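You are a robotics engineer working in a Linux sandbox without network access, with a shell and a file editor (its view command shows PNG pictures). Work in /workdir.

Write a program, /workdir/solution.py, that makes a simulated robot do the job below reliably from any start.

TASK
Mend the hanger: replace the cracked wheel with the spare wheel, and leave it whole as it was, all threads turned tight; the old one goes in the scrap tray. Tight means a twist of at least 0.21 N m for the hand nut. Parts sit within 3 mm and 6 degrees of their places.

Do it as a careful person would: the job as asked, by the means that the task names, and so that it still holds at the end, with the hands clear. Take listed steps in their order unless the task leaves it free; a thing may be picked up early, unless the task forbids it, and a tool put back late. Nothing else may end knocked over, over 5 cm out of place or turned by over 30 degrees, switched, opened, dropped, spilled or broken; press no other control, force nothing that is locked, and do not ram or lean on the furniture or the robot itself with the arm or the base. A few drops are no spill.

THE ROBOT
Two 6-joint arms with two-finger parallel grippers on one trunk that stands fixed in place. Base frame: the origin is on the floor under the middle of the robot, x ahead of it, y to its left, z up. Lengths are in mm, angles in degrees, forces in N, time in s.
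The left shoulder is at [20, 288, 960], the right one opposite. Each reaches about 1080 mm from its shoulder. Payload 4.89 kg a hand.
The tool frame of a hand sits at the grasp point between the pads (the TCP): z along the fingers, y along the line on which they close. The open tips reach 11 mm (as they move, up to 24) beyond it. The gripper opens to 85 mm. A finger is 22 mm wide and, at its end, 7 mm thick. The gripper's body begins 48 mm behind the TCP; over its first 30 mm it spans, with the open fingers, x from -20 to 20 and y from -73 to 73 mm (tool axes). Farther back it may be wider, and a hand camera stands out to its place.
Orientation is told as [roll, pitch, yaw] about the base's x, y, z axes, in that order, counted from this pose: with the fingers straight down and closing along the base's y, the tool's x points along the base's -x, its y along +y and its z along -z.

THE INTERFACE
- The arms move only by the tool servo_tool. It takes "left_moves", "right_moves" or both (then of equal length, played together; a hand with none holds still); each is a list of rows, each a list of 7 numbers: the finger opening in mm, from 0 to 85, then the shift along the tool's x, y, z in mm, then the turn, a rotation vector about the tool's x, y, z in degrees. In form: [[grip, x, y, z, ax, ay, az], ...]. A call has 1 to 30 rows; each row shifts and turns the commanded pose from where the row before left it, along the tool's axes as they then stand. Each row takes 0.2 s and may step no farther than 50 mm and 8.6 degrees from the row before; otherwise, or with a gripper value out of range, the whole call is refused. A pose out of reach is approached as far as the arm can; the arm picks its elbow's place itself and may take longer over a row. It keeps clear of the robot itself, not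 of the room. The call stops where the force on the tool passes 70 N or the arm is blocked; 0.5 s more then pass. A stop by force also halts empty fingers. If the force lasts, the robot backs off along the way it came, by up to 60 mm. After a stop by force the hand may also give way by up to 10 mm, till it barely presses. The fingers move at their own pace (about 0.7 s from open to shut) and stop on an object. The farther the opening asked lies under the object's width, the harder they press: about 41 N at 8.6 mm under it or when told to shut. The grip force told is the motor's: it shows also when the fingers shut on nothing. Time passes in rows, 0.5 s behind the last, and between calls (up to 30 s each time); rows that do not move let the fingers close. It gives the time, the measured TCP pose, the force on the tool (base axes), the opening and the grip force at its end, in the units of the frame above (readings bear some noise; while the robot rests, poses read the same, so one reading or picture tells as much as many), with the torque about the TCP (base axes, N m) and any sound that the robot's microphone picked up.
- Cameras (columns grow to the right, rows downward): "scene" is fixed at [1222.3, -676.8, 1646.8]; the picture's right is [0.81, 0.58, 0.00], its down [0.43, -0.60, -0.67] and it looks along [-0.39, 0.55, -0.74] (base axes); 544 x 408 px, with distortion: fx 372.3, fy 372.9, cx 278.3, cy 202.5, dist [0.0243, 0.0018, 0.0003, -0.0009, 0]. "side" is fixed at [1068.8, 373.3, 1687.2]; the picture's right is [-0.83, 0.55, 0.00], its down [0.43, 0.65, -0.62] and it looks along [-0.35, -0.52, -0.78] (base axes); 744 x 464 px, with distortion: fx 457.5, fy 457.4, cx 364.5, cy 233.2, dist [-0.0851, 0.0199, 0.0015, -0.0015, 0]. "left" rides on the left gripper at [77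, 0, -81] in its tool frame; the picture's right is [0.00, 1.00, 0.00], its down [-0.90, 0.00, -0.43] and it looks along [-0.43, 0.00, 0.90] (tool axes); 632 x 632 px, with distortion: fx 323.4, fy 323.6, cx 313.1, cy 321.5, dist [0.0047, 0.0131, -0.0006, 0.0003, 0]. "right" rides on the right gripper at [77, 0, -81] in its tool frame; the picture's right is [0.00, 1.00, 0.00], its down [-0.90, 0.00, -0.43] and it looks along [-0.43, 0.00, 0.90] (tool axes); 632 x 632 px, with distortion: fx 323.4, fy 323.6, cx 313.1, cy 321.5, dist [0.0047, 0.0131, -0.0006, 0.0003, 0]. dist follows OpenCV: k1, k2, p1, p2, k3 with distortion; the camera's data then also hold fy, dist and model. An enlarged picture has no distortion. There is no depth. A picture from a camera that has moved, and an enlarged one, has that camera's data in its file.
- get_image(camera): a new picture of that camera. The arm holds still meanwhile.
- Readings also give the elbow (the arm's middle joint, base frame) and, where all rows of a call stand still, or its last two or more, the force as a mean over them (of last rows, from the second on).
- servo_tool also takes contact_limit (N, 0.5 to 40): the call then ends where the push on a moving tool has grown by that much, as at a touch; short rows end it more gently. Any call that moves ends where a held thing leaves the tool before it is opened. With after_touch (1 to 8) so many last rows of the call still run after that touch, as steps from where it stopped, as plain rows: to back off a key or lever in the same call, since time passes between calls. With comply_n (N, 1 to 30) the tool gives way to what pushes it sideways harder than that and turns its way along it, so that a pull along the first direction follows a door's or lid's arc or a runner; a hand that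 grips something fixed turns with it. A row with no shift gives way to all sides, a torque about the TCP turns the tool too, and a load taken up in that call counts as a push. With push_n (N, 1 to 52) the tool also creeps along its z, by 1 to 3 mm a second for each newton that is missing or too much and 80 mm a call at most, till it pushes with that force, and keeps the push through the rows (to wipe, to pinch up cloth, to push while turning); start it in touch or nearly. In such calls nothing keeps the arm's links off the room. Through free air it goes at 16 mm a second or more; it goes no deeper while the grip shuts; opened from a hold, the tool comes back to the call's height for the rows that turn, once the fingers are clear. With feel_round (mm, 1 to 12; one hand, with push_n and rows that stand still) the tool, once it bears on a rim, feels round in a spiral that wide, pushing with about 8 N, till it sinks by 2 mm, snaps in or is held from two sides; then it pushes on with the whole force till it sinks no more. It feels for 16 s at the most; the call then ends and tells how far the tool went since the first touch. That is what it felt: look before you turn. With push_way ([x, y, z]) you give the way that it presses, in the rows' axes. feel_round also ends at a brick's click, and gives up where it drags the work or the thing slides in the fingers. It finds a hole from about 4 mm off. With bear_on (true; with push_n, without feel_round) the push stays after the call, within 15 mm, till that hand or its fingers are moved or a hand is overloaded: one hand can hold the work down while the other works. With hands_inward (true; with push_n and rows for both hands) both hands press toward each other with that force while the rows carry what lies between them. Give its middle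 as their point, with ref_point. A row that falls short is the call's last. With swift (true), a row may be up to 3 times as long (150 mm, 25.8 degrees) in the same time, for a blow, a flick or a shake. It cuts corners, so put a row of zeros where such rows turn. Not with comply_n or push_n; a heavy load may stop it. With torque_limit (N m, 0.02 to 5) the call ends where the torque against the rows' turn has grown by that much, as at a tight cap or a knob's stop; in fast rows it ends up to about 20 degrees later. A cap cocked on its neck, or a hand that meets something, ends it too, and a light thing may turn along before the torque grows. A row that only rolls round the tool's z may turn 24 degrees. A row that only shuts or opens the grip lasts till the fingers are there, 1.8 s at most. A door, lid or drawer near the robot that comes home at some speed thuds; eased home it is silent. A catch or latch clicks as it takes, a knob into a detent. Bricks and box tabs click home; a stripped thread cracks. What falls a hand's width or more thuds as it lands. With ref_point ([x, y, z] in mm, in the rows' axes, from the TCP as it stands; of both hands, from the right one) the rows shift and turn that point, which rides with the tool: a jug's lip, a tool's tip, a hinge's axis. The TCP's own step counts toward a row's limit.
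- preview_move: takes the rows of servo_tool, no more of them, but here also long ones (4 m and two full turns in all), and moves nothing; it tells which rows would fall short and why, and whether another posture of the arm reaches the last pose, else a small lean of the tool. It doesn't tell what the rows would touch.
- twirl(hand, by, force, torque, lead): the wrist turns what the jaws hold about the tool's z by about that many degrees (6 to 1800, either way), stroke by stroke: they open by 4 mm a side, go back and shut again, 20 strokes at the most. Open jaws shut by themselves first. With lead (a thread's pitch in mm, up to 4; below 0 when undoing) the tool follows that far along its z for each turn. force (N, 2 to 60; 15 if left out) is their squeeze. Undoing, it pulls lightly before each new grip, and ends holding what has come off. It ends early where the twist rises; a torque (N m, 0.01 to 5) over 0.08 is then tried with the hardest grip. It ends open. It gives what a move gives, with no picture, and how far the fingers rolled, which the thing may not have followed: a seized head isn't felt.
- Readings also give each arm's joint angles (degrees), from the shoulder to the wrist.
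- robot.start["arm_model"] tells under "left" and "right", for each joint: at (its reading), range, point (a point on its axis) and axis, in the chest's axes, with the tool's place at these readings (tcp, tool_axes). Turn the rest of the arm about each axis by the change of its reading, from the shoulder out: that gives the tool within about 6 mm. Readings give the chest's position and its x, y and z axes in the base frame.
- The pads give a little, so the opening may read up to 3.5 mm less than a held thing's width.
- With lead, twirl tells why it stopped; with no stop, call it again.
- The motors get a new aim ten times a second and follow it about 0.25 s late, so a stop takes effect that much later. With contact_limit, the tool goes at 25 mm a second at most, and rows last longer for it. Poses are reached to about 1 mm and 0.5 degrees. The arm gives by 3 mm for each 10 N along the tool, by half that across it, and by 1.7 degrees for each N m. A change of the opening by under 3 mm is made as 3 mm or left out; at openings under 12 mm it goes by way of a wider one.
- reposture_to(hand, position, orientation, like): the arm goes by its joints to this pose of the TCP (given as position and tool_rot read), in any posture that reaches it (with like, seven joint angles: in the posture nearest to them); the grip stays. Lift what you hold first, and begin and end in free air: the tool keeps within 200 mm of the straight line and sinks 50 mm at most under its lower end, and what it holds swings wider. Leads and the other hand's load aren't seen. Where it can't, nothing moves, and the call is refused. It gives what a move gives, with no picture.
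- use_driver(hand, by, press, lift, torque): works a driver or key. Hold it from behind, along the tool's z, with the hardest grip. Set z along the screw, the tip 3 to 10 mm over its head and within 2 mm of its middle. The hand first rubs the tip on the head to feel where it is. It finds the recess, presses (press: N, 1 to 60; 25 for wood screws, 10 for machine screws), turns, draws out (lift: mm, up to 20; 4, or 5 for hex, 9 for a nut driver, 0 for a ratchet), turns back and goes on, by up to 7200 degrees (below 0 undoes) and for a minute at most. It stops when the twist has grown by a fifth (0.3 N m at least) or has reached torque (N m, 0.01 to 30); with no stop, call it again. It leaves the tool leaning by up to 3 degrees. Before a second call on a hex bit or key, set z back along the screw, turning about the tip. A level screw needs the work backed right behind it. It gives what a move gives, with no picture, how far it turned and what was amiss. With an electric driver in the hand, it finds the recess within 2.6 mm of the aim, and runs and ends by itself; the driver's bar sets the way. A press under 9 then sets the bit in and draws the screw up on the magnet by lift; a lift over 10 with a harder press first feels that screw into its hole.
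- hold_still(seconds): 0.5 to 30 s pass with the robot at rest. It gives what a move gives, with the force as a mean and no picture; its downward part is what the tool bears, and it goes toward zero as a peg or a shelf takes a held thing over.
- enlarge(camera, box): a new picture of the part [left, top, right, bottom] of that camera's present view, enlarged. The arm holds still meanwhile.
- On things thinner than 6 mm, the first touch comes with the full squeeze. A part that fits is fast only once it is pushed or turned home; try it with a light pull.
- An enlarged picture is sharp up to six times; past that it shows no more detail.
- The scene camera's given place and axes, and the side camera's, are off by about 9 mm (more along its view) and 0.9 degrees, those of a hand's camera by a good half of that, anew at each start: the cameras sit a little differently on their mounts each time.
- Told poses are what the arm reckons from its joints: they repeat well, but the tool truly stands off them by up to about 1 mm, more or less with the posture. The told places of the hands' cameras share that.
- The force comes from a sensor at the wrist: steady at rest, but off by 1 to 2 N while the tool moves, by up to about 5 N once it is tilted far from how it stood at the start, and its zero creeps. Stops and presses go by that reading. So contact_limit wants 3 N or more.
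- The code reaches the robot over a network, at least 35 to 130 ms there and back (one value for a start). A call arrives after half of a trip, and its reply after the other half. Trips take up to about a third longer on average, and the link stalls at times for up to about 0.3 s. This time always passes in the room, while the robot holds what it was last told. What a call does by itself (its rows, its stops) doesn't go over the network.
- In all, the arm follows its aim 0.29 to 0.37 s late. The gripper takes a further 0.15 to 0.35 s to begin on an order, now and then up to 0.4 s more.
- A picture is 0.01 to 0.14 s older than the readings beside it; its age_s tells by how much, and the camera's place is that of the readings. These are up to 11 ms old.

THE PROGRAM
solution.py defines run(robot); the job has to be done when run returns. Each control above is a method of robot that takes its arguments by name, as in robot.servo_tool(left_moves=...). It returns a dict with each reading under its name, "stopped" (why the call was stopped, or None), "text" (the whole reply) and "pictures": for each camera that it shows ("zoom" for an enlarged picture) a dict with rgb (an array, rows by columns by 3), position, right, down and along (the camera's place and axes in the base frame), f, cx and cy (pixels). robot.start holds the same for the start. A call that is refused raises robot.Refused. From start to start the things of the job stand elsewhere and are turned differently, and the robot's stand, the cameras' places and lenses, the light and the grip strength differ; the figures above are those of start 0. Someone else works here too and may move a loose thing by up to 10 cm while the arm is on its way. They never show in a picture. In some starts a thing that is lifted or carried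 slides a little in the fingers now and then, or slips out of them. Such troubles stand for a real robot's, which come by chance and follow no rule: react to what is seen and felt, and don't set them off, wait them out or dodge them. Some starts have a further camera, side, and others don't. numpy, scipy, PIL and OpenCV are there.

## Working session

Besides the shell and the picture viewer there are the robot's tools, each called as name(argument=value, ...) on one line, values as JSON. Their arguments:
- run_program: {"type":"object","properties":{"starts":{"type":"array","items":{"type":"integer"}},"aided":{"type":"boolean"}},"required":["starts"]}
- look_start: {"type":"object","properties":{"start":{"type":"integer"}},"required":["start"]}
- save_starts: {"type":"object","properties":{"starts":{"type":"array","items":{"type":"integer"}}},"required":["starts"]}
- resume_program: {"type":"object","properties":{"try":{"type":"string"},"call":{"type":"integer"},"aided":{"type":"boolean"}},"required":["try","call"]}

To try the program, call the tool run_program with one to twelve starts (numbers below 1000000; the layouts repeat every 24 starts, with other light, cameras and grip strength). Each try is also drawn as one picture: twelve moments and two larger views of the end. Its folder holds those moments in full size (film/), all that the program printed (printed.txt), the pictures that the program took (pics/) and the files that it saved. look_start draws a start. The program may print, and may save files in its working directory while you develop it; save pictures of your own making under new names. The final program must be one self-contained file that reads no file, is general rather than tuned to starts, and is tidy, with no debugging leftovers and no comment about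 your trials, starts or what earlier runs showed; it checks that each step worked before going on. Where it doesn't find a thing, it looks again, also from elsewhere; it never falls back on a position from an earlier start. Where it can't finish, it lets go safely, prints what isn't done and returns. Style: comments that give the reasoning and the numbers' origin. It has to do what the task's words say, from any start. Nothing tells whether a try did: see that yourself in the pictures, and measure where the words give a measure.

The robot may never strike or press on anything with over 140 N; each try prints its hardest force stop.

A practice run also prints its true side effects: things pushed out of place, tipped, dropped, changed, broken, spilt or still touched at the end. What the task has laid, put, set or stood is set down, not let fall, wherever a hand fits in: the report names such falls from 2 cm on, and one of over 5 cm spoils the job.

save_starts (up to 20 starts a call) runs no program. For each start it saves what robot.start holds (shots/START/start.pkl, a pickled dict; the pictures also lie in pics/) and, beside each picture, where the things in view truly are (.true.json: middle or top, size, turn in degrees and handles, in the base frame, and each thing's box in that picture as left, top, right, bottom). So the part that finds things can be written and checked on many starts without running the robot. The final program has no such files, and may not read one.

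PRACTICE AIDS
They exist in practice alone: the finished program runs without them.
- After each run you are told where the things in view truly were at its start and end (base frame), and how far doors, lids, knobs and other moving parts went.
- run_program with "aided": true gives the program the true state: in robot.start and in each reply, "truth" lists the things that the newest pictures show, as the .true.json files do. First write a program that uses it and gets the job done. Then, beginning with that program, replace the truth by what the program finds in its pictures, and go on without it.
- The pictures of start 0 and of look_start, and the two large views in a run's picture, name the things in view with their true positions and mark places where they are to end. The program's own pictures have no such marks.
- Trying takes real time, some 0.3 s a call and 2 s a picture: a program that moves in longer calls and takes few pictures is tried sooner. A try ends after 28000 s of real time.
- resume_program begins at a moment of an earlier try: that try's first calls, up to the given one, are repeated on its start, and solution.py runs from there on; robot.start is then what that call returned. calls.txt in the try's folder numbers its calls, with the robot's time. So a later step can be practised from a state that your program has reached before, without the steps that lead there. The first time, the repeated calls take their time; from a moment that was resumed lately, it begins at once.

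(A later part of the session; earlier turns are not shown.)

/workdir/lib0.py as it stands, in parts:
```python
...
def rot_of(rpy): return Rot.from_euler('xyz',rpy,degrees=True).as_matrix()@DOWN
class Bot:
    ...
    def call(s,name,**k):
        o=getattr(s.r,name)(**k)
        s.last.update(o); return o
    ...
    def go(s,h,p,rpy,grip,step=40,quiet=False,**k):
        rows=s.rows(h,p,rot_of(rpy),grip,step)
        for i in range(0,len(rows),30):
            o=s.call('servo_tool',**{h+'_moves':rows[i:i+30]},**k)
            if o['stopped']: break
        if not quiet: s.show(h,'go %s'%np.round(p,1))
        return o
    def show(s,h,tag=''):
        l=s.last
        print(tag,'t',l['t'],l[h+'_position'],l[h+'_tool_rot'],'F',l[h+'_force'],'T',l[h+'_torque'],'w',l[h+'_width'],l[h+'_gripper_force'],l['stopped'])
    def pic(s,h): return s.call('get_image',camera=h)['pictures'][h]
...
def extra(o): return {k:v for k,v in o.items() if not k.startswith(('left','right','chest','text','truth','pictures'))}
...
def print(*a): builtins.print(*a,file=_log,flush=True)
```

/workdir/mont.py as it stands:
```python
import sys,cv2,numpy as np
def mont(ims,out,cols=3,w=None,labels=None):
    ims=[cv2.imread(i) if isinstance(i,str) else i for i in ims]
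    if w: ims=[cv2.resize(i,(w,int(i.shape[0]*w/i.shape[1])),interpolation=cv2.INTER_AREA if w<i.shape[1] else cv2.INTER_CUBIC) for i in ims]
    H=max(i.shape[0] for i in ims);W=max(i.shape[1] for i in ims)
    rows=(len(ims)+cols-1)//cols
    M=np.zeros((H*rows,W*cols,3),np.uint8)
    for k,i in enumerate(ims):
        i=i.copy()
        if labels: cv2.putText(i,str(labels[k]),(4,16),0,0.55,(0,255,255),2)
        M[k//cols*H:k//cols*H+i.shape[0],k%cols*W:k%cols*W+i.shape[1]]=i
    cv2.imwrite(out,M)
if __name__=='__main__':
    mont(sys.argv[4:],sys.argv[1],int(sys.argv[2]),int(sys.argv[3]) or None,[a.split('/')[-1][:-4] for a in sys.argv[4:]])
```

run_program(starts=[25,27,30,35,36,45], aided=true)

```text
start 25: the program ran to its end; ended at 20 s after 20 calls; force stops 0; side effects: hanger cheek is still touched; picture: runs/010_start25/film.png
truly, at the start (base frame, mm): hanger frame middle [759.0, -71.0, 892.0], turned -99.0 degrees; spare wheel middle [812.0, 77.0, 869.0], turned 158.0 degrees; bronze bush middle [799.0, -32.0, 881.0], turned -99.0 degrees; wheel middle [785.0, -121.0, 877.0], turned -99.0 degrees; bronze bush middle [785.0, -121.0, 881.0], turned -99.0 degrees; black collar middle [785.0, -121.0, 899.0], turned -99.0 degrees; side plate middle [792.0, -76.0, 907.0], turned -99.0 degrees; hand nut middle [799.0, -32.0, 920.0], turned -99.0 degrees; hand nut middle [785.0, -121.0, 920.0], turned -99.0 degrees; cracked wheel middle [799.0, -32.0, 877.0], turned -99.0 degrees; scrap tray top [788.0, 268.0, 864.0], turned -82.0 degrees; door hanger leaflet middle [759.0, -404.0, 993.0], turned -91.0 degrees; scrap tray middle [788.0, 268.0, 874.0], turned -82.0 degrees
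truly, at the end (base frame, mm): hanger frame middle [759.0, -71.0, 892.0], turned -99.0 degrees; spare wheel middle [812.0, 77.0, 869.0], turned 158.0 degrees; bronze bush middle [799.0, -32.0, 881.0], turned -99.0 degrees; black collar middle [799.0, -32.0, 899.0], turned -99.0 degrees; wheel middle [785.0, -121.0, 877.0], turned -99.0 degrees; bronze bush middle [785.0, -121.0, 881.0], turned -99.0 degrees; black collar middle [785.0, -121.0, 899.0], turned -99.0 degrees; side plate middle [792.0, -76.0, 907.0], turned -99.0 degrees; hand nut middle [799.0, -32.0, 920.0], turned -99.0 degrees; hand nut middle [785.0, -121.0, 920.0], turned -99.0 degrees; cracked wheel middle [799.0, -32.0, 877.0], turned -99.0 degrees; scrap tray top [788.0, 268.0, 864.0], turned -82.0 degrees; left started screw middle [945.0, -120.0, 917.0], slid to 0.0 (shut 0.0, open 22.0); kitchen scale tare button middle [929.0, 45.0, 879.0], slid to -0.0 (shut 0.0, open 2.0); middle started screw middle [945.0, -190.0, 917.0], slid to 0.0 (shut 0.0, open 22.0); left workbench drawer middle [929.0, 13.0, 720.0], slid to 0.0 (shut 0.0, open 515.0)
truly, parts that move: driver chuck turns from 0 (shut) to 360 (open) degrees: 0 at the start, 0 to 0 on the way, 0 at the end; left started screw slides from 0 (shut) to 22 (open) mm: 0 at the start, 0 to 0 on the way, 0 at the end; middle started screw slides from 0 (shut) to 22 (open) mm: 0 at the start, 0 to 0 on the way, 0 at the end; kitchen scale tare button slides from 0 (shut) to 2 (open) mm: -0 at the start, -0 to -0 on the way, -0 at the end; right started screw slides from 0 (shut) to 22 (open) mm: 0 at the start, 0 to 0 on the way, 0 at the end; left workbench drawer slides from 0 (shut) to 515 (open) mm: 0 at the start, 0 to 0 on the way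, 0 at the end

start 27: the program ran to its end; ended at 20 s after 20 calls; force stops 0; side effects: hanger cheek is still touched; picture: runs/010_start27/film.png
truly, at the start (base frame, mm): hanger frame middle [782.0, -71.0, 892.0], turned -95.0 degrees; spare wheel middle [866.0, -268.0, 869.0], turned -54.0 degrees; bronze bush middle [819.0, -29.0, 881.0], turned -95.0 degrees; wheel middle [812.0, -119.0, 877.0], turned -95.0 degrees; bronze bush middle [812.0, -119.0, 881.0], turned -95.0 degrees; side plate middle [815.0, -74.0, 907.0], turned -95.0 degrees; hand nut middle [819.0, -29.0, 920.0], turned -95.0 degrees; hand nut middle [812.0, -119.0, 920.0], turned -95.0 degrees; cracked wheel middle [819.0, -29.0, 877.0], turned -95.0 degrees; scrap tray top [883.0, 116.0, 864.0], turned -90.0 degrees; door hanger leaflet middle [817.0, -577.0, 993.0], turned -94.0 degrees; left started screw middle [995.0, -270.0, 917.0], slid to 0.0 (shut 0.0, open 22.0); middle started screw middle [995.0, -340.0, 917.0], slid to 0.0 (shut 0.0, open 22.0); right started screw middle [995.0, -410.0, 917.0], slid to 0.0 (shut 0.0, open 22.0)
truly, at the end (base frame, mm): hanger frame middle [782.0, -71.0, 892.0], turned -95.0 degrees; spare wheel middle [866.0, -268.0, 869.0], turned -54.0 degrees; bronze bush middle [819.0, -29.0, 881.0], turned -95.0 degrees; black collar middle [819.0, -29.0, 899.0], turned -95.0 degrees; wheel middle [812.0, -119.0, 877.0], turned -95.0 degrees; bronze bush middle [812.0, -119.0, 881.0], turned -95.0 degrees; black collar middle [812.0, -119.0, 899.0], turned -95.0 degrees; side plate middle [815.0, -74.0, 907.0], turned -95.0 degrees; hand nut middle [819.0, -29.0, 920.0], turned -95.0 degrees; hand nut middle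 [812.0, -119.0, 920.0], turned -95.0 degrees; cracked wheel middle [819.0, -29.0, 877.0], turned -95.0 degrees; scrap tray top [883.0, 116.0, 864.0], turned -90.0 degrees; kitchen scale tare button middle [979.0, -105.0, 879.0], slid to -0.0 (shut 0.0, open 2.0); scrap tray middle [883.0, 116.0, 874.0], turned -90.0 degrees; kitchen scale middle [1065.0, -50.0, 869.0], turned -90.0 degrees; left started screw middle [995.0, -270.0, 917.0], slid to 0.0 (shut 0.0, open 22.0)
truly, parts that move: left started screw slides from 0 (shut) to 22 (open) mm: 0 at the start, 0 to 0 on the way, 0 at the end; middle started screw slides from 0 (shut) to 22 (open) mm: 0 at the start, 0 to 0 on the way, 0 at the end; right started screw slides from 0 (shut) to 22 (open) mm: 0 at the start, 0 to 0 on the way, 0 at the end; kitchen scale tare button slides from 0 (shut) to 2 (open) mm: -0 at the start, -0 to -0 on the way, -0 at the end; left workbench drawer slides from 0 (shut) to 515 (open) mm: 0 at the start, 0 to 0 on the way, 0 at the end

start 30: the program ran to its end; ended at 22 s after 20 calls; force stops 0; side effects: hanger cheek is still touched; picture: runs/010_start30/film.png
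truly, at the start (base frame, mm): hanger frame middle [804.0, -231.0, 892.0], turned -89.0 degrees; spare wheel middle [930.0, -185.0, 869.0], turned -103.0 degrees; bronze bush middle [837.0, -186.0, 881.0], turned -89.0 degrees; black collar middle [837.0, -186.0, 899.0], turned -89.0 degrees; wheel middle [838.0, -276.0, 877.0], turned -89.0 degrees; bronze bush middle [838.0, -276.0, 881.0], turned -89.0 degrees; black collar middle [838.0, -276.0, 899.0], turned -89.0 degrees; side plate middle [837.0, -231.0, 907.0], turned -89.0 degrees; hand nut middle [837.0, -186.0, 920.0], turned -89.0 degrees; hand nut middle [838.0, -276.0, 920.0], turned -89.0 degrees; cracked wheel middle [837.0, -186.0, 877.0], turned -89.0 degrees; scrap tray top [811.0, -57.0, 864.0], turned -39.0 degrees; scrap tray middle [811.0, -57.0, 874.0], turned -39.0 degrees
truly, at the end (base frame, mm): hanger frame middle [804.0, -231.0, 892.0], turned -89.0 degrees; spare wheel middle [930.0, -185.0, 869.0], turned -103.0 degrees; bronze bush middle [837.0, -186.0, 881.0], turned -89.0 degrees; black collar middle [837.0, -186.0, 899.0], turned -89.0 degrees; wheel middle [838.0, -276.0, 877.0], turned -89.0 degrees; bronze bush middle [838.0, -276.0, 881.0], turned -89.0 degrees; black collar middle [838.0, -276.0, 899.0], turned -89.0 degrees; side plate middle [837.0, -231.0, 907.0], turned -89.0 degrees; hand nut middle [837.0, -186.0, 920.0], turned -89.0 degrees; hand nut middle [838.0, -276.0, 920.0], turned -89.0 degrees; cracked wheel middle [837.0, -186.0, 877.0], turned -89.0 degrees; scrap tray top [811.0, -57.0, 864.0], turned -39.0 degrees; left started screw middle [995.0, -270.0, 917.0], slid to 0.0 (shut 0.0, open 22.0); scrap tray middle [811.0, -57.0, 874.0], turned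 -39.0 degrees; middle started screw middle [995.0, -340.0, 917.0], slid to 0.0 (shut 0.0, open 22.0); kitchen scale tare button middle [979.0, -105.0, 879.0], slid to -0.0 (shut 0.0, open 2.0)
truly, parts that move: left started screw slides from 0 (shut) to 22 (open) mm: 0 at the start, 0 to 0 on the way, 0 at the end; kitchen scale tare button slides from 0 (shut) to 2 (open) mm: -0 at the start, -0 to -0 on the way, -0 at the end; middle started screw slides from 0 (shut) to 22 (open) mm: 0 at the start, 0 to 0 on the way, 0 at the end; right started screw slides from 0 (shut) to 22 (open) mm: 0 at the start, 0 to 0 on the way, 0 at the end; left workbench drawer slides from 0 (shut) to 515 (open) mm: 0 at the start, 0 to 0 on the way, 0 at the end

start 35: the program ran to its end; ended at 21 s after 20 calls; force stops 0; side effects: hanger cheek is still touched; picture: runs/010_start35/film.png
truly, at the start (base frame, mm): hanger frame middle [838.0, -98.0, 892.0], turned -82.0 degrees; spare wheel middle [765.0, 111.0, 869.0], turned -93.0 degrees; bronze bush middle [864.0, -48.0, 881.0], turned -82.0 degrees; black collar middle [864.0, -48.0, 899.0], turned -82.0 degrees; wheel middle [877.0, -137.0, 877.0], turned -82.0 degrees; bronze bush middle [877.0, -137.0, 881.0], turned -82.0 degrees; black collar middle [877.0, -137.0, 899.0], turned -82.0 degrees; side plate middle [871.0, -93.0, 907.0], turned -82.0 degrees; hand nut middle [864.0, -48.0, 920.0], turned -82.0 degrees; hand nut middle [877.0, -137.0, 920.0], turned -82.0 degrees; cracked wheel middle [864.0, -48.0, 877.0], turned -82.0 degrees; scrap tray top [888.0, 112.0, 864.0], turned -100.0 degrees
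truly, at the end (base frame, mm): hanger frame middle [838.0, -98.0, 892.0], turned -82.0 degrees; spare wheel middle [765.0, 111.0, 869.0], turned -93.0 degrees; bronze bush middle [864.0, -48.0, 881.0], turned -82.0 degrees; black collar middle [864.0, -48.0, 899.0], turned -82.0 degrees; wheel middle [877.0, -137.0, 877.0], turned -82.0 degrees; bronze bush middle [877.0, -137.0, 881.0], turned -82.0 degrees; black collar middle [877.0, -137.0, 899.0], turned -82.0 degrees; side plate middle [871.0, -93.0, 907.0], turned -82.0 degrees; hand nut middle [864.0, -48.0, 920.0], turned -82.0 degrees; hand nut middle [877.0, -137.0, 920.0], turned -82.0 degrees; cracked wheel middle [864.0, -48.0, 877.0], turned -82.0 degrees; scrap tray top [888.0, 112.0, 864.0], turned -100.0 degrees; kitchen scale tare button middle [1029.0, -5.0, 879.0], slid to -0.0 (shut 0.0, open 2.0); left started screw middle [1045.0, -170.0, 917.0], slid to 0.0 (shut 0.0, open 22.0); scrap tray middle [888.0, 112.0, 874.0], turned -100.0 degrees; middle started screw middle [1045.0, -240.0, 917.0], slid to 0.0 (shut 0.0, open 22.0)
truly, parts that move: left started screw slides from 0 (shut) to 22 (open) mm: 0 at the start, 0 to 0 on the way, 0 at the end; kitchen scale tare button slides from 0 (shut) to 2 (open) mm: -0 at the start, -0 to -0 on the way, -0 at the end; middle started screw slides from 0 (shut) to 22 (open) mm: 0 at the start, 0 to 0 on the way, 0 at the end; right started screw slides from 0 (shut) to 22 (open) mm: 0 at the start, 0 to 0 on the way, 0 at the end; left workbench drawer slides from 0 (shut) to 515 (open) mm: 0 at the start, 0 to 0 on the way, 0 at the end

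start 36: the program ran to its end; ended at 23 s after 20 calls; force stops 0; side effects: hanger cheek is still touched; picture: runs/010_start36/film.png
truly, at the start (base frame, mm): hanger frame middle [780.0, -212.0, 892.0], turned -74.0 degrees; spare wheel middle [753.0, -61.0, 869.0], turned 155.0 degrees; bronze bush middle [800.0, -160.0, 881.0], turned -74.0 degrees; black collar middle [800.0, -160.0, 899.0], turned -74.0 degrees; wheel middle [825.0, -246.0, 877.0], turned -74.0 degrees; side plate middle [812.0, -203.0, 907.0], turned -74.0 degrees; hand nut middle [800.0, -160.0, 920.0], turned -74.0 degrees; hand nut middle [825.0, -246.0, 920.0], turned -74.0 degrees; cracked wheel middle [800.0, -160.0, 877.0], turned -74.0 degrees; scrap tray top [798.0, 71.0, 864.0], turned -107.0 degrees; door hanger leaflet middle [776.0, -526.0, 993.0], turned -88.0 degrees; driver chuck middle [987.0, -538.0, 1050.0], turned to 0.0 degrees (shut 0.0, open 360.0); thick screw middle [915.0, -540.0, 863.0], turned -70.0 degrees; thick screw middle [921.0, -575.0, 863.0], turned -20.0 degrees; thick screw middle [927.0, -610.0, 863.0], turned 30.0 degrees; scrap tray middle [798.0, 71.0, 874.0], turned -107.0 degrees
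truly, at the end (base frame, mm): hanger frame middle [780.0, -212.0, 892.0], turned -74.0 degrees; spare wheel middle [753.0, -61.0, 869.0], turned 155.0 degrees; bronze bush middle [800.0, -160.0, 881.0], turned -74.0 degrees; wheel middle [825.0, -246.0, 877.0], turned -74.0 degrees; bronze bush middle [825.0, -246.0, 881.0], turned -74.0 degrees; side plate middle [812.0, -203.0, 907.0], turned -74.0 degrees; hand nut middle [800.0, -160.0, 920.0], turned -74.0 degrees; hand nut middle [825.0, -246.0, 920.0], turned -74.0 degrees; cracked wheel middle [800.0, -160.0, 877.0], turned -74.0 degrees; scrap tray top [798.0, 71.0, 864.0], turned -107.0 degrees; kitchen scale tare button middle [929.0, -105.0, 879.0], slid to -0.0 (shut 0.0, open 2.0); middle started screw middle [945.0, -340.0, 917.0], slid to 0.0 (shut 0.0, open 22.0); left workbench drawer middle [929.0, -137.0, 720.0], slid to 0.0 (shut 0.0, open 515.0); kitchen scale middle [1015.0, -50.0, 869.0], turned -90.0 degrees; scrap tray middle [798.0, 71.0, 874.0], turned -107.0 degrees; steel parts dish middle [1100.0, -280.0, 882.0], turned -90.0 degrees
truly, parts that move: driver chuck turns from 0 (shut) to 360 (open) degrees: 0 at the start, 0 to 0 on the way, 0 at the end; left started screw slides from 0 (shut) to 22 (open) mm: 0 at the start, 0 to 0 on the way, 0 at the end; middle started screw slides from 0 (shut) to 22 (open) mm: 0 at the start, 0 to 0 on the way, 0 at the end; kitchen scale tare button slides from 0 (shut) to 2 (open) mm: -0 at the start, -0 to -0 on the way, -0 at the end; right started screw slides from 0 (shut) to 22 (open) mm: 0 at the start, 0 to 0 on the way, 0 at the end; left workbench drawer slides from 0 (shut) to 515 (open) mm: 0 at the start, 0 to 0 on the way, 0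 at the end

start 45: the program ran to its end; ended at 20 s after 20 calls; force stops 0; side effects: hanger cheek is still touched; picture: runs/010_start45/film.png
truly, at the start (base frame, mm): hanger frame middle [694.0, -195.0, 892.0], turned -125.0 degrees; spare wheel middle [727.0, -39.0, 869.0], turned -134.0 degrees; bronze bush middle [747.0, -178.0, 881.0], turned -125.0 degrees; black collar middle [747.0, -178.0, 899.0], turned -125.0 degrees; wheel middle [695.0, -251.0, 877.0], turned -125.0 degrees; bronze bush middle [695.0, -251.0, 881.0], turned -125.0 degrees; black collar middle [695.0, -251.0, 899.0], turned -125.0 degrees; side plate middle [721.0, -215.0, 907.0], turned -125.0 degrees; hand nut middle [747.0, -178.0, 920.0], turned -125.0 degrees; hand nut middle [695.0, -251.0, 920.0], turned -125.0 degrees; cracked wheel middle [747.0, -178.0, 877.0], turned -125.0 degrees; scrap tray top [746.0, 101.0, 864.0], turned -76.0 degrees; scrap tray middle [746.0, 101.0, 874.0], turned -76.0 degrees; door hanger leaflet middle [722.0, -547.0, 993.0], turned -87.0 degrees; screw box middle [907.0, 128.0, 903.0], turned -86.0 degrees; middle started screw middle [895.0, -340.0, 917.0], slid to 0.0 (shut 0.0, open 22.0)
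truly, at the end (base frame, mm): hanger frame middle [694.0, -195.0, 892.0], turned -125.0 degrees; spare wheel middle [727.0, -39.0, 869.0], turned -134.0 degrees; bronze bush middle [747.0, -178.0, 881.0], turned -125.0 degrees; black collar middle [747.0, -178.0, 899.0], turned -125.0 degrees; wheel middle [695.0, -251.0, 877.0], turned -125.0 degrees; bronze bush middle [695.0, -251.0, 881.0], turned -125.0 degrees; black collar middle [695.0, -251.0, 899.0], turned -125.0 degrees; side plate middle [721.0, -215.0, 907.0], turned -125.0 degrees; hand nut middle [747.0, -178.0, 920.0], turned -125.0 degrees; hand nut middle [695.0, -251.0, 920.0], turned -125.0 degrees; cracked wheel middle [747.0, -178.0, 877.0], turned -125.0 degrees; scrap tray top [746.0, 101.0, 864.0], turned -76.0 degrees; kitchen scale tare button middle [879.0, -105.0, 879.0], slid to -0.0 (shut 0.0, open 2.0); middle started screw middle [895.0, -340.0, 917.0], slid to 0.0 (shut 0.0, open 22.0); right started screw middle [895.0, -410.0, 917.0], slid to 0.0 (shut 0.0, open 22.0); left workbench drawer middle [879.0, -137.0, 720.0], slid to 0.0 (shut 0.0, open 515.0)
truly, parts that move: middle started screw slides from 0 (shut) to 22 (open) mm: 0 at the start, 0 to 0 on the way, 0 at the end; left started screw slides from 0 (shut) to 22 (open) mm: 0 at the start, 0 to 0 on the way, 0 at the end; right started screw slides from 0 (shut) to 22 (open) mm: 0 at the start, 0 to 0 on the way, 0 at the end; kitchen scale tare button slides from 0 (shut) to 2 (open) mm: -0 at the start, -0 to -0 on the way, -0 at the end; left workbench drawer slides from 0 (shut) to 515 (open) mm: 0 at the start, 0 to 0 on the way, 0 at the end
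```

```bash
cd /workdir; ls -la --time-style=full-iso runs/01*/data.pkl; tail -qn1 runs/01*/log.txt | cut -c1-100
```

```text
-rw-r--r-- 1 agent agent 13212568 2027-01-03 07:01:34.432912118 +0000 runs/010_start25/data.pkl
-rw-r--r-- 1 agent agent 13211168 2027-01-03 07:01:34.648912108 +0000 runs/010_start27/data.pkl
-rw-r--r-- 1 agent agent 13211420 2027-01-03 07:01:53.560911259 +0000 runs/010_start30/data.pkl
-rw-r--r-- 1 agent agent 13211411 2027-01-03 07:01:34.728912105 +0000 runs/010_start35/data.pkl
-rw-r--r-- 1 agent agent 13212203 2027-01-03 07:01:35.120912087 +0000 runs/010_start36/data.pkl
-rw-r--r-- 1 agent agent 13213109 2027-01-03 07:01:53.504911261 +0000 runs/010_start45/data.pkl
go [792. -76. 928.] t 19.6 [791.6, -76.4, 934.9] [0.1, 0.0, -9.0] F [0.2, 0.1, 0.7] T [0.03, 0.04, 0
go [815. -74. 928.] t 20.3 [814.6, -73.6, 935.4] [0.1, 0.0, -5.0] F [-0.3, 0.2, 0.4] T [-0.01, -0.02
go [ 837. -231.  928.] t 21.6 [837.0, -231.0, 934.7] [-0.2, 0.2, 0.8] F [-0.6, 0.0, 1.3] T [-0.02, 0
go [871. -93. 928.] t 21.4 [870.7, -92.7, 936.3] [-0.1, -0.1, 8.2] F [0.4, -0.4, 0.8] T [0.04, 0.06,
go [ 812. -203.  928.] t 22.7 [812.0, -203.0, 935.2] [0.0, 0.0, 15.9] F [0.4, 0.6, 0.5] T [-0.08, 0.
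go [ 721. -215.  928.] t 19.9 [721.3, -215.3, 934.9] [0.0, 0.0, -35.2] F [0.0, -0.3, 1.0] T [0.03, 0
```

```bash
cd /workdir; python3 -c "
from mont import *
import pickle,glob
ims=[];l=[]
for f in sorted(glob.glob('runs/010*/data.pkl')):
    d=pickle.load(open(f,'rb'))[0]
    for i in (1,3,6,10): ims.append(d[i][1]['rgb'][...,::-1]); l.append(f[9:16]+d[i][0])
o=[k*4+j for j in range(4) for k in range(6)]
mont([ims[i] for i in o],'/tmp/a.png',6,330,[l[i] for i in o])
"
```

```text
(no output)
```

View /tmp/a.png

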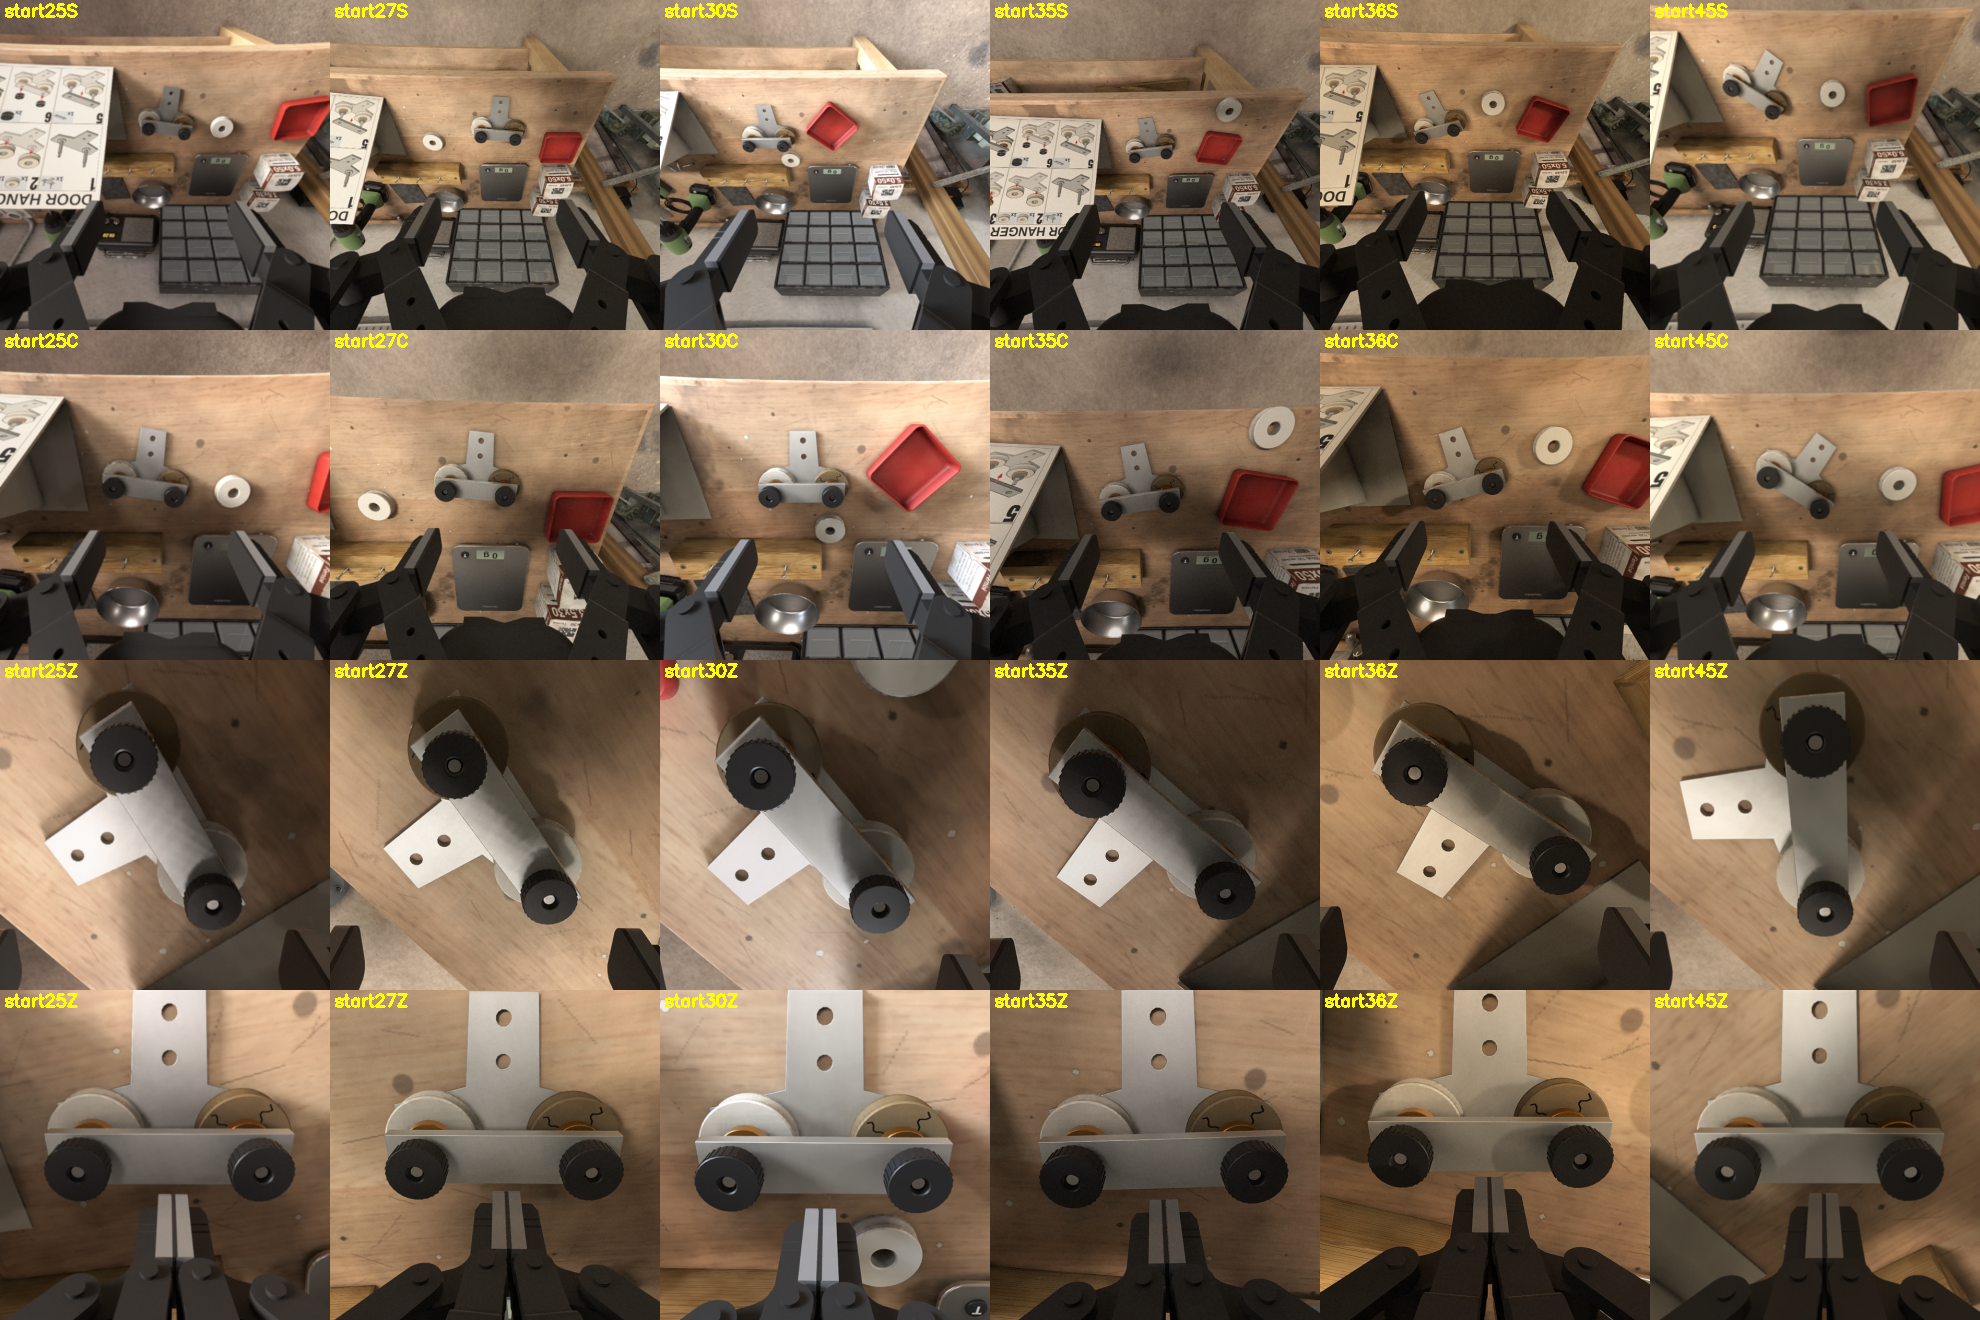

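```bash
cd /workdir; cat lib0.py > solution.py; cat >> solution.py <<'E'
import time
def run(robot):
    b=Bot(robot)
    h='right'; t0=time.time()
    def tr(*n): return [(t['centre'],t['yaw']) for t in b.last['truth'] if t['name'] in n][:3]
    def seq(step,n,lim):
        out=[]
        for k in range(n):
            o=b.call('servo_tool',right_moves=[[20,0,0,0,0,0,step]])
            out.append((round(o['right_tool_rot'][2]),o['right_torque'][2]))
            if abs(o['right_torque'][2])>lim or o['stopped']: break
        print(out,extra(o)); b.pic(h); print(tr('hand nut','hanger frame'),o['left_force'],o['right_force'],'real',time.time()-t0)
    N=[799,-32]
    b.go(h,[792,-76,970],[0,0,-50],45,quiet=True)
    b.go(h,[*N,965],[0,0,-120],45,quiet=True)
    b.fine(h,[*N,939],[0,0,-120],45)
    b.grip(h,20)
    o=b.call('servo_tool',right_moves=[[20,0,0,1,0,0,0]]*6); b.show(h)
    seq(-4,10,1)
    seq(4,20,.5)
    o=b.call('servo_tool',right_moves=[[20,0,0,-3,0,0,0]]*2); b.show(h)
    b.grip(h,45)
    b.go(h,[*N,965],[0,0,-120],45,quiet=True)
    N=[785,-120.6]
    b.go(h,[*N,965],[0,0,-120],45,quiet=True)
    b.fine(h,[*N,939],[0,0,-120],45)
    az=-35; R=rot_of([0,-30,az]); d=R[:,2]
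    T=np.array([725,-65.5,865+5.5])-d*23.4
    b.go('left',T+[-30,20,100],[0,-30,az],14)
    b.go('left',T+[0,0,8],[0,-30,az],14)
    b.go('left',T-[0,0,5],[0,-30,az],14,step=2,contact_limit=4)
    o=b.call('servo_tool',left_moves=[[14,0,0,0,0,0,0]]*5,push_n=20,push_way=[float(v) for v in R.T@[0,0,-1]],bear_on=True)
    b.show('left'); print('real',time.time()-t0)
    b.grip(h,20)
    seq(-4,10,1)
    seq(4,20,.75)
    seq(-4,6,1)
    b.grip(h,45)
    print(robot.preview_move(right_moves=[[45,0,0,0,0,0,-20]]*10)['text'])
E
```

```text
(no output)
```

resume_program(try="010_start25", call=20, aided=true)

```text
start 25: the program ran to its end; ended at 110 s after 85 calls; force stops 0; side effects: hanger frame is still touched; picture: runs/011_start25/film.png
truly, at the start (base frame, mm): hanger frame middle [759.0, -71.0, 892.0], turned -99.0 degrees; spare wheel middle [812.0, 77.0, 869.0], turned 158.0 degrees; bronze bush middle [799.0, -32.0, 881.0], turned -99.0 degrees; wheel middle [785.0, -121.0, 877.0], turned -99.0 degrees; bronze bush middle [785.0, -121.0, 881.0], turned -99.0 degrees; black collar middle [785.0, -121.0, 899.0], turned -99.0 degrees; side plate middle [792.0, -76.0, 907.0], turned -99.0 degrees; hand nut middle [799.0, -32.0, 920.0], turned -99.0 degrees; hand nut middle [785.0, -121.0, 920.0], turned -99.0 degrees; cracked wheel middle [799.0, -32.0, 877.0], turned -99.0 degrees; scrap tray top [788.0, 268.0, 864.0], turned -82.0 degrees; door hanger leaflet middle [759.0, -404.0, 993.0], turned -91.0 degrees; scrap tray middle [788.0, 268.0, 874.0], turned -82.0 degrees
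truly, at the end (base frame, mm): hanger frame middle [766.0, -74.0, 892.0], turned -105.0 degrees; spare wheel middle [812.0, 77.0, 869.0], turned 158.0 degrees; bronze bush middle [809.0, -39.0, 881.0], turned -105.0 degrees; wheel middle [787.0, -127.0, 877.0], turned -104.0 degrees; bronze bush middle [787.0, -126.0, 881.0], turned -105.0 degrees; black collar middle [787.0, -126.0, 899.0], turned -105.0 degrees; side plate middle [798.0, -83.0, 907.0], turned -105.0 degrees; hand nut middle [809.0, -39.0, 920.0], turned -117.0 degrees; hand nut middle [787.0, -126.0, 920.0], turned -105.0 degrees; cracked wheel middle [809.0, -39.0, 877.0], turned -104.0 degrees; scrap tray top [788.0, 268.0, 864.0], turned -82.0 degrees; left started screw middle [945.0, -120.0, 917.0], slid to 0.0 (shut 0.0, open 22.0); kitchen scale tare button middle [929.0, 45.0, 879.0], slid to -0.0 (shut 0.0, open 2.0); door hanger leaflet middle [759.0, -404.0, 993.0], turned -91.0 degrees; left workbench drawer middle [929.0, 13.0, 720.0], slid to 0.0 (shut 0.0, open 515.0); thick screw middle [915.0, -390.0, 863.0], turned -70.0 degrees
truly, parts that move: driver chuck turns from 0 (shut) to 360 (open) degrees: 0 at the start, 0 to 0 on the way, 0 at the end; left started screw slides from 0 (shut) to 22 (open) mm: 0 at the start, 0 to 0 on the way, 0 at the end; kitchen scale tare button slides from 0 (shut) to 2 (open) mm: -0 at the start, -0 to -0 on the way, -0 at the end; left workbench drawer slides from 0 (shut) to 515 (open) mm: 0 at the start, 0 to 0 on the way, 0 at the end; middle started screw slides from 0 (shut) to 22 (open) mm: 0 at the start, 0 to 0 on the way, 0 at the end
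```

```bash
cd /workdir; R=$(ls -d runs/* | tail -1); cat $R/log.txt | cut -c1-600
```

```text
fine2 [799 -32 939] t 28.0 [799.1, -31.7, 939.4] [0.4, -0.1, -120.4] F [-0.6, -0.2, 0.0] T [0.04, -0.07, 0.02] w 44.9 0.0 None
grip 20 t 29.5 [799.0, -31.8, 938.9] [0.3, -0.1, -120.3] F [0.6, -1.7, 0.0] T [0.22, 0.14, 0.02] w 29.9 31.3 None
 t 31.4 [799.0, -31.9, 938.9] [0.3, 0.0, -120.3] F [-0.6, -2.0, 8.5] T [0.27, 0.18, 0.02] w 29.9 30.9 None
[(-117, -0.13), (-112, -0.11), (-108, -0.05), (-104, -0.04), (-100, -0.05), (-96, -0.02), (-92, -0.04), (-88, -0.01), (-84, -0.03), (-80, -0.02)] {'stopped': None, 't': 40.9}
[([759.0, -71.0, 892.0], -99.0), ([799.0, -32.0, 920.0], -60.0), ([785.0, -120.0, 920.0], -99.0)] [-0.7, 0.3, 0.7] [-0.8, -1.0, 11.0] real 38.86313772201538
[(-84, 0.03), (-88, 0.06), (-92, 0.06), (-96, 0.06), (-100, 0.06), (-104, 0.08), (-108, 0.1), (-112, 0.15), (-116, 0.17), (-120, 0.21), (-124, 0.28), (-127, 0.34), (-132, 0.27), (-136, 0.22), (-140, 0.36), (-143, 0.34), (-148, 0.3), (-152, 0.29), (-156, 0.32), (-156, 0.28)] {'stopped': None, 't': 59.9}
[([754.0, -65.0, 892.0], -107.0), ([799.0, -31.0, 920.0], -119.0), ([773.0, -117.0, 920.0], -107.0)] [-0.8, 0.4, 0.9] [1.7, 2.3, 4.7] real 87.93700790405273
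 t 61.1 [798.7, -32.6, 937.0] [0.0, 0.1, -156.7] F [1.5, -0.3, 0.2] T [-0.04, 0.05, 0.11] w 29.6 30.3 None
grip 45 t 62.7 [799.0, -32.8, 939.2] [-0.1, 0.1, -156.7] F [0.3, 0.0, -0.6] T [0.02, 0.05, 0.01] w 45.6 0.1 None
fine2 [ 785.  -120.6  939. ] t 71.1 [784.9, -121.3, 939.8] [-0.2, 0.0, -120.1] F [0.6, -1.0, 2.3] T [-0.04, -0.01, 0.02] w 47.6 0.0 None
go [685.4 -38.8 990.8] t 74.7 [685.2, -39.0, 990.1] [0.0, -29.8, -34.9] F [-0.6, 0.6, 2.0] T [0.05, 0.04, 0.01] w 13.9 0.1 None
go [715.4 -58.8 898.8] t 76.0 [716.3, -58.7, 899.4] [-0.1, -29.9, -34.9] F [-0.3, 0.0, 2.4] T [0.14, 0.09, 0.04] w 13.9 0.1 None
go [715.4 -58.8 885.8] t 77.8 [716.1, -58.8, 892.2] [0.0, -30.0, -34.9] F [0.2, -0.7, 2.9] T [0.25, 0.16, 0.05] w 13.9 0.0 stopped in row 6 (left hand): the force on the tool changed by as much as was asked; the commanded pose now lies on the row's line, as far along as the tool got
 t 79.6 [715.9, -58.6, 891.9] [0.5, -30.8, -35.0] F [-2.3, 0.4, 19.0] T [0.38, 0.02, 0.14] w 13.9 0.4 None
real 136.9923598766327
grip 20 t 81.3 [785.9, -121.9, 951.9] [0.8, 0.3, -119.9] F [3.5, -2.7, 19.6] T [-0.27, -0.07, 0.07] w 17.7 2.6 None
[(-120, 0.02)] {'stopped': 'stopped in row 1 (right hand): the held thing left the tool; the commanded pose is now the measured one', 't': 82.2, 'stopped in row 1 (right hand)': 'the held thing left the tool; the commanded pose is now the measured one'}
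[([766.0, -74.0, 892.0], -105.0), ([809.0, -39.0, 920.0], -117.0), ([787.0, -126.0, 920.0], -105.0)] [-2.5, 0.8, 20.7] [-0.5, -1.0, 1.5] real 154.8806848526001
[(-124, 0.03), (-128, 0.03), (-132, 0.02), (-136, 0.02), (-140, 0.03), (-144, 0.03), (-148, 0.03), (-152, 0.01), (-156, 0.03), (-160, 0.03), (-163, 0.01), (-163, 0.0), (-163, 0.0), (-163, 0.0), (-163, 0.0), (-163, 0.01), (-163, 0.01), (-163, 0.02), (-164, 0.0), (-164, 0.0)] {'stopped': None, 't': 102.1}
[([766.0, -74.0, 892.0], -105.0), ([809.0, -39.0, 920.0], -117.0), ([787.0, -126.0, 920.0], -105.0)] [-2.7, 1.0, 20.4] [-0.8, 1.1, 3.0] real 266.9131054878235
[(-160, -0.01), (-156, -0.01), (-152, -0.02), (-148, -0.02), (-144, -0.03), (-140, -0.01)] {'stopped': None, 't': 107.8}
[([766.0, -74.0, 892.0], -105.0), ([809.0, -39.0, 920.0], -117.0), ([787.0, -126.0, 920.0], -105.0)] [-2.3, 1.1, 20.4] [0.4, 0.4, 3.4] real 298.4579768180847
grip 45 t 109.4 [788.6, -129.8, 950.7] [-0.7, 1.0, -139.9] F [-0.1, -0.3, -0.3] T [0.06, -0.03, 0.01] w 44.9 0.0 None
every row is in reach
```

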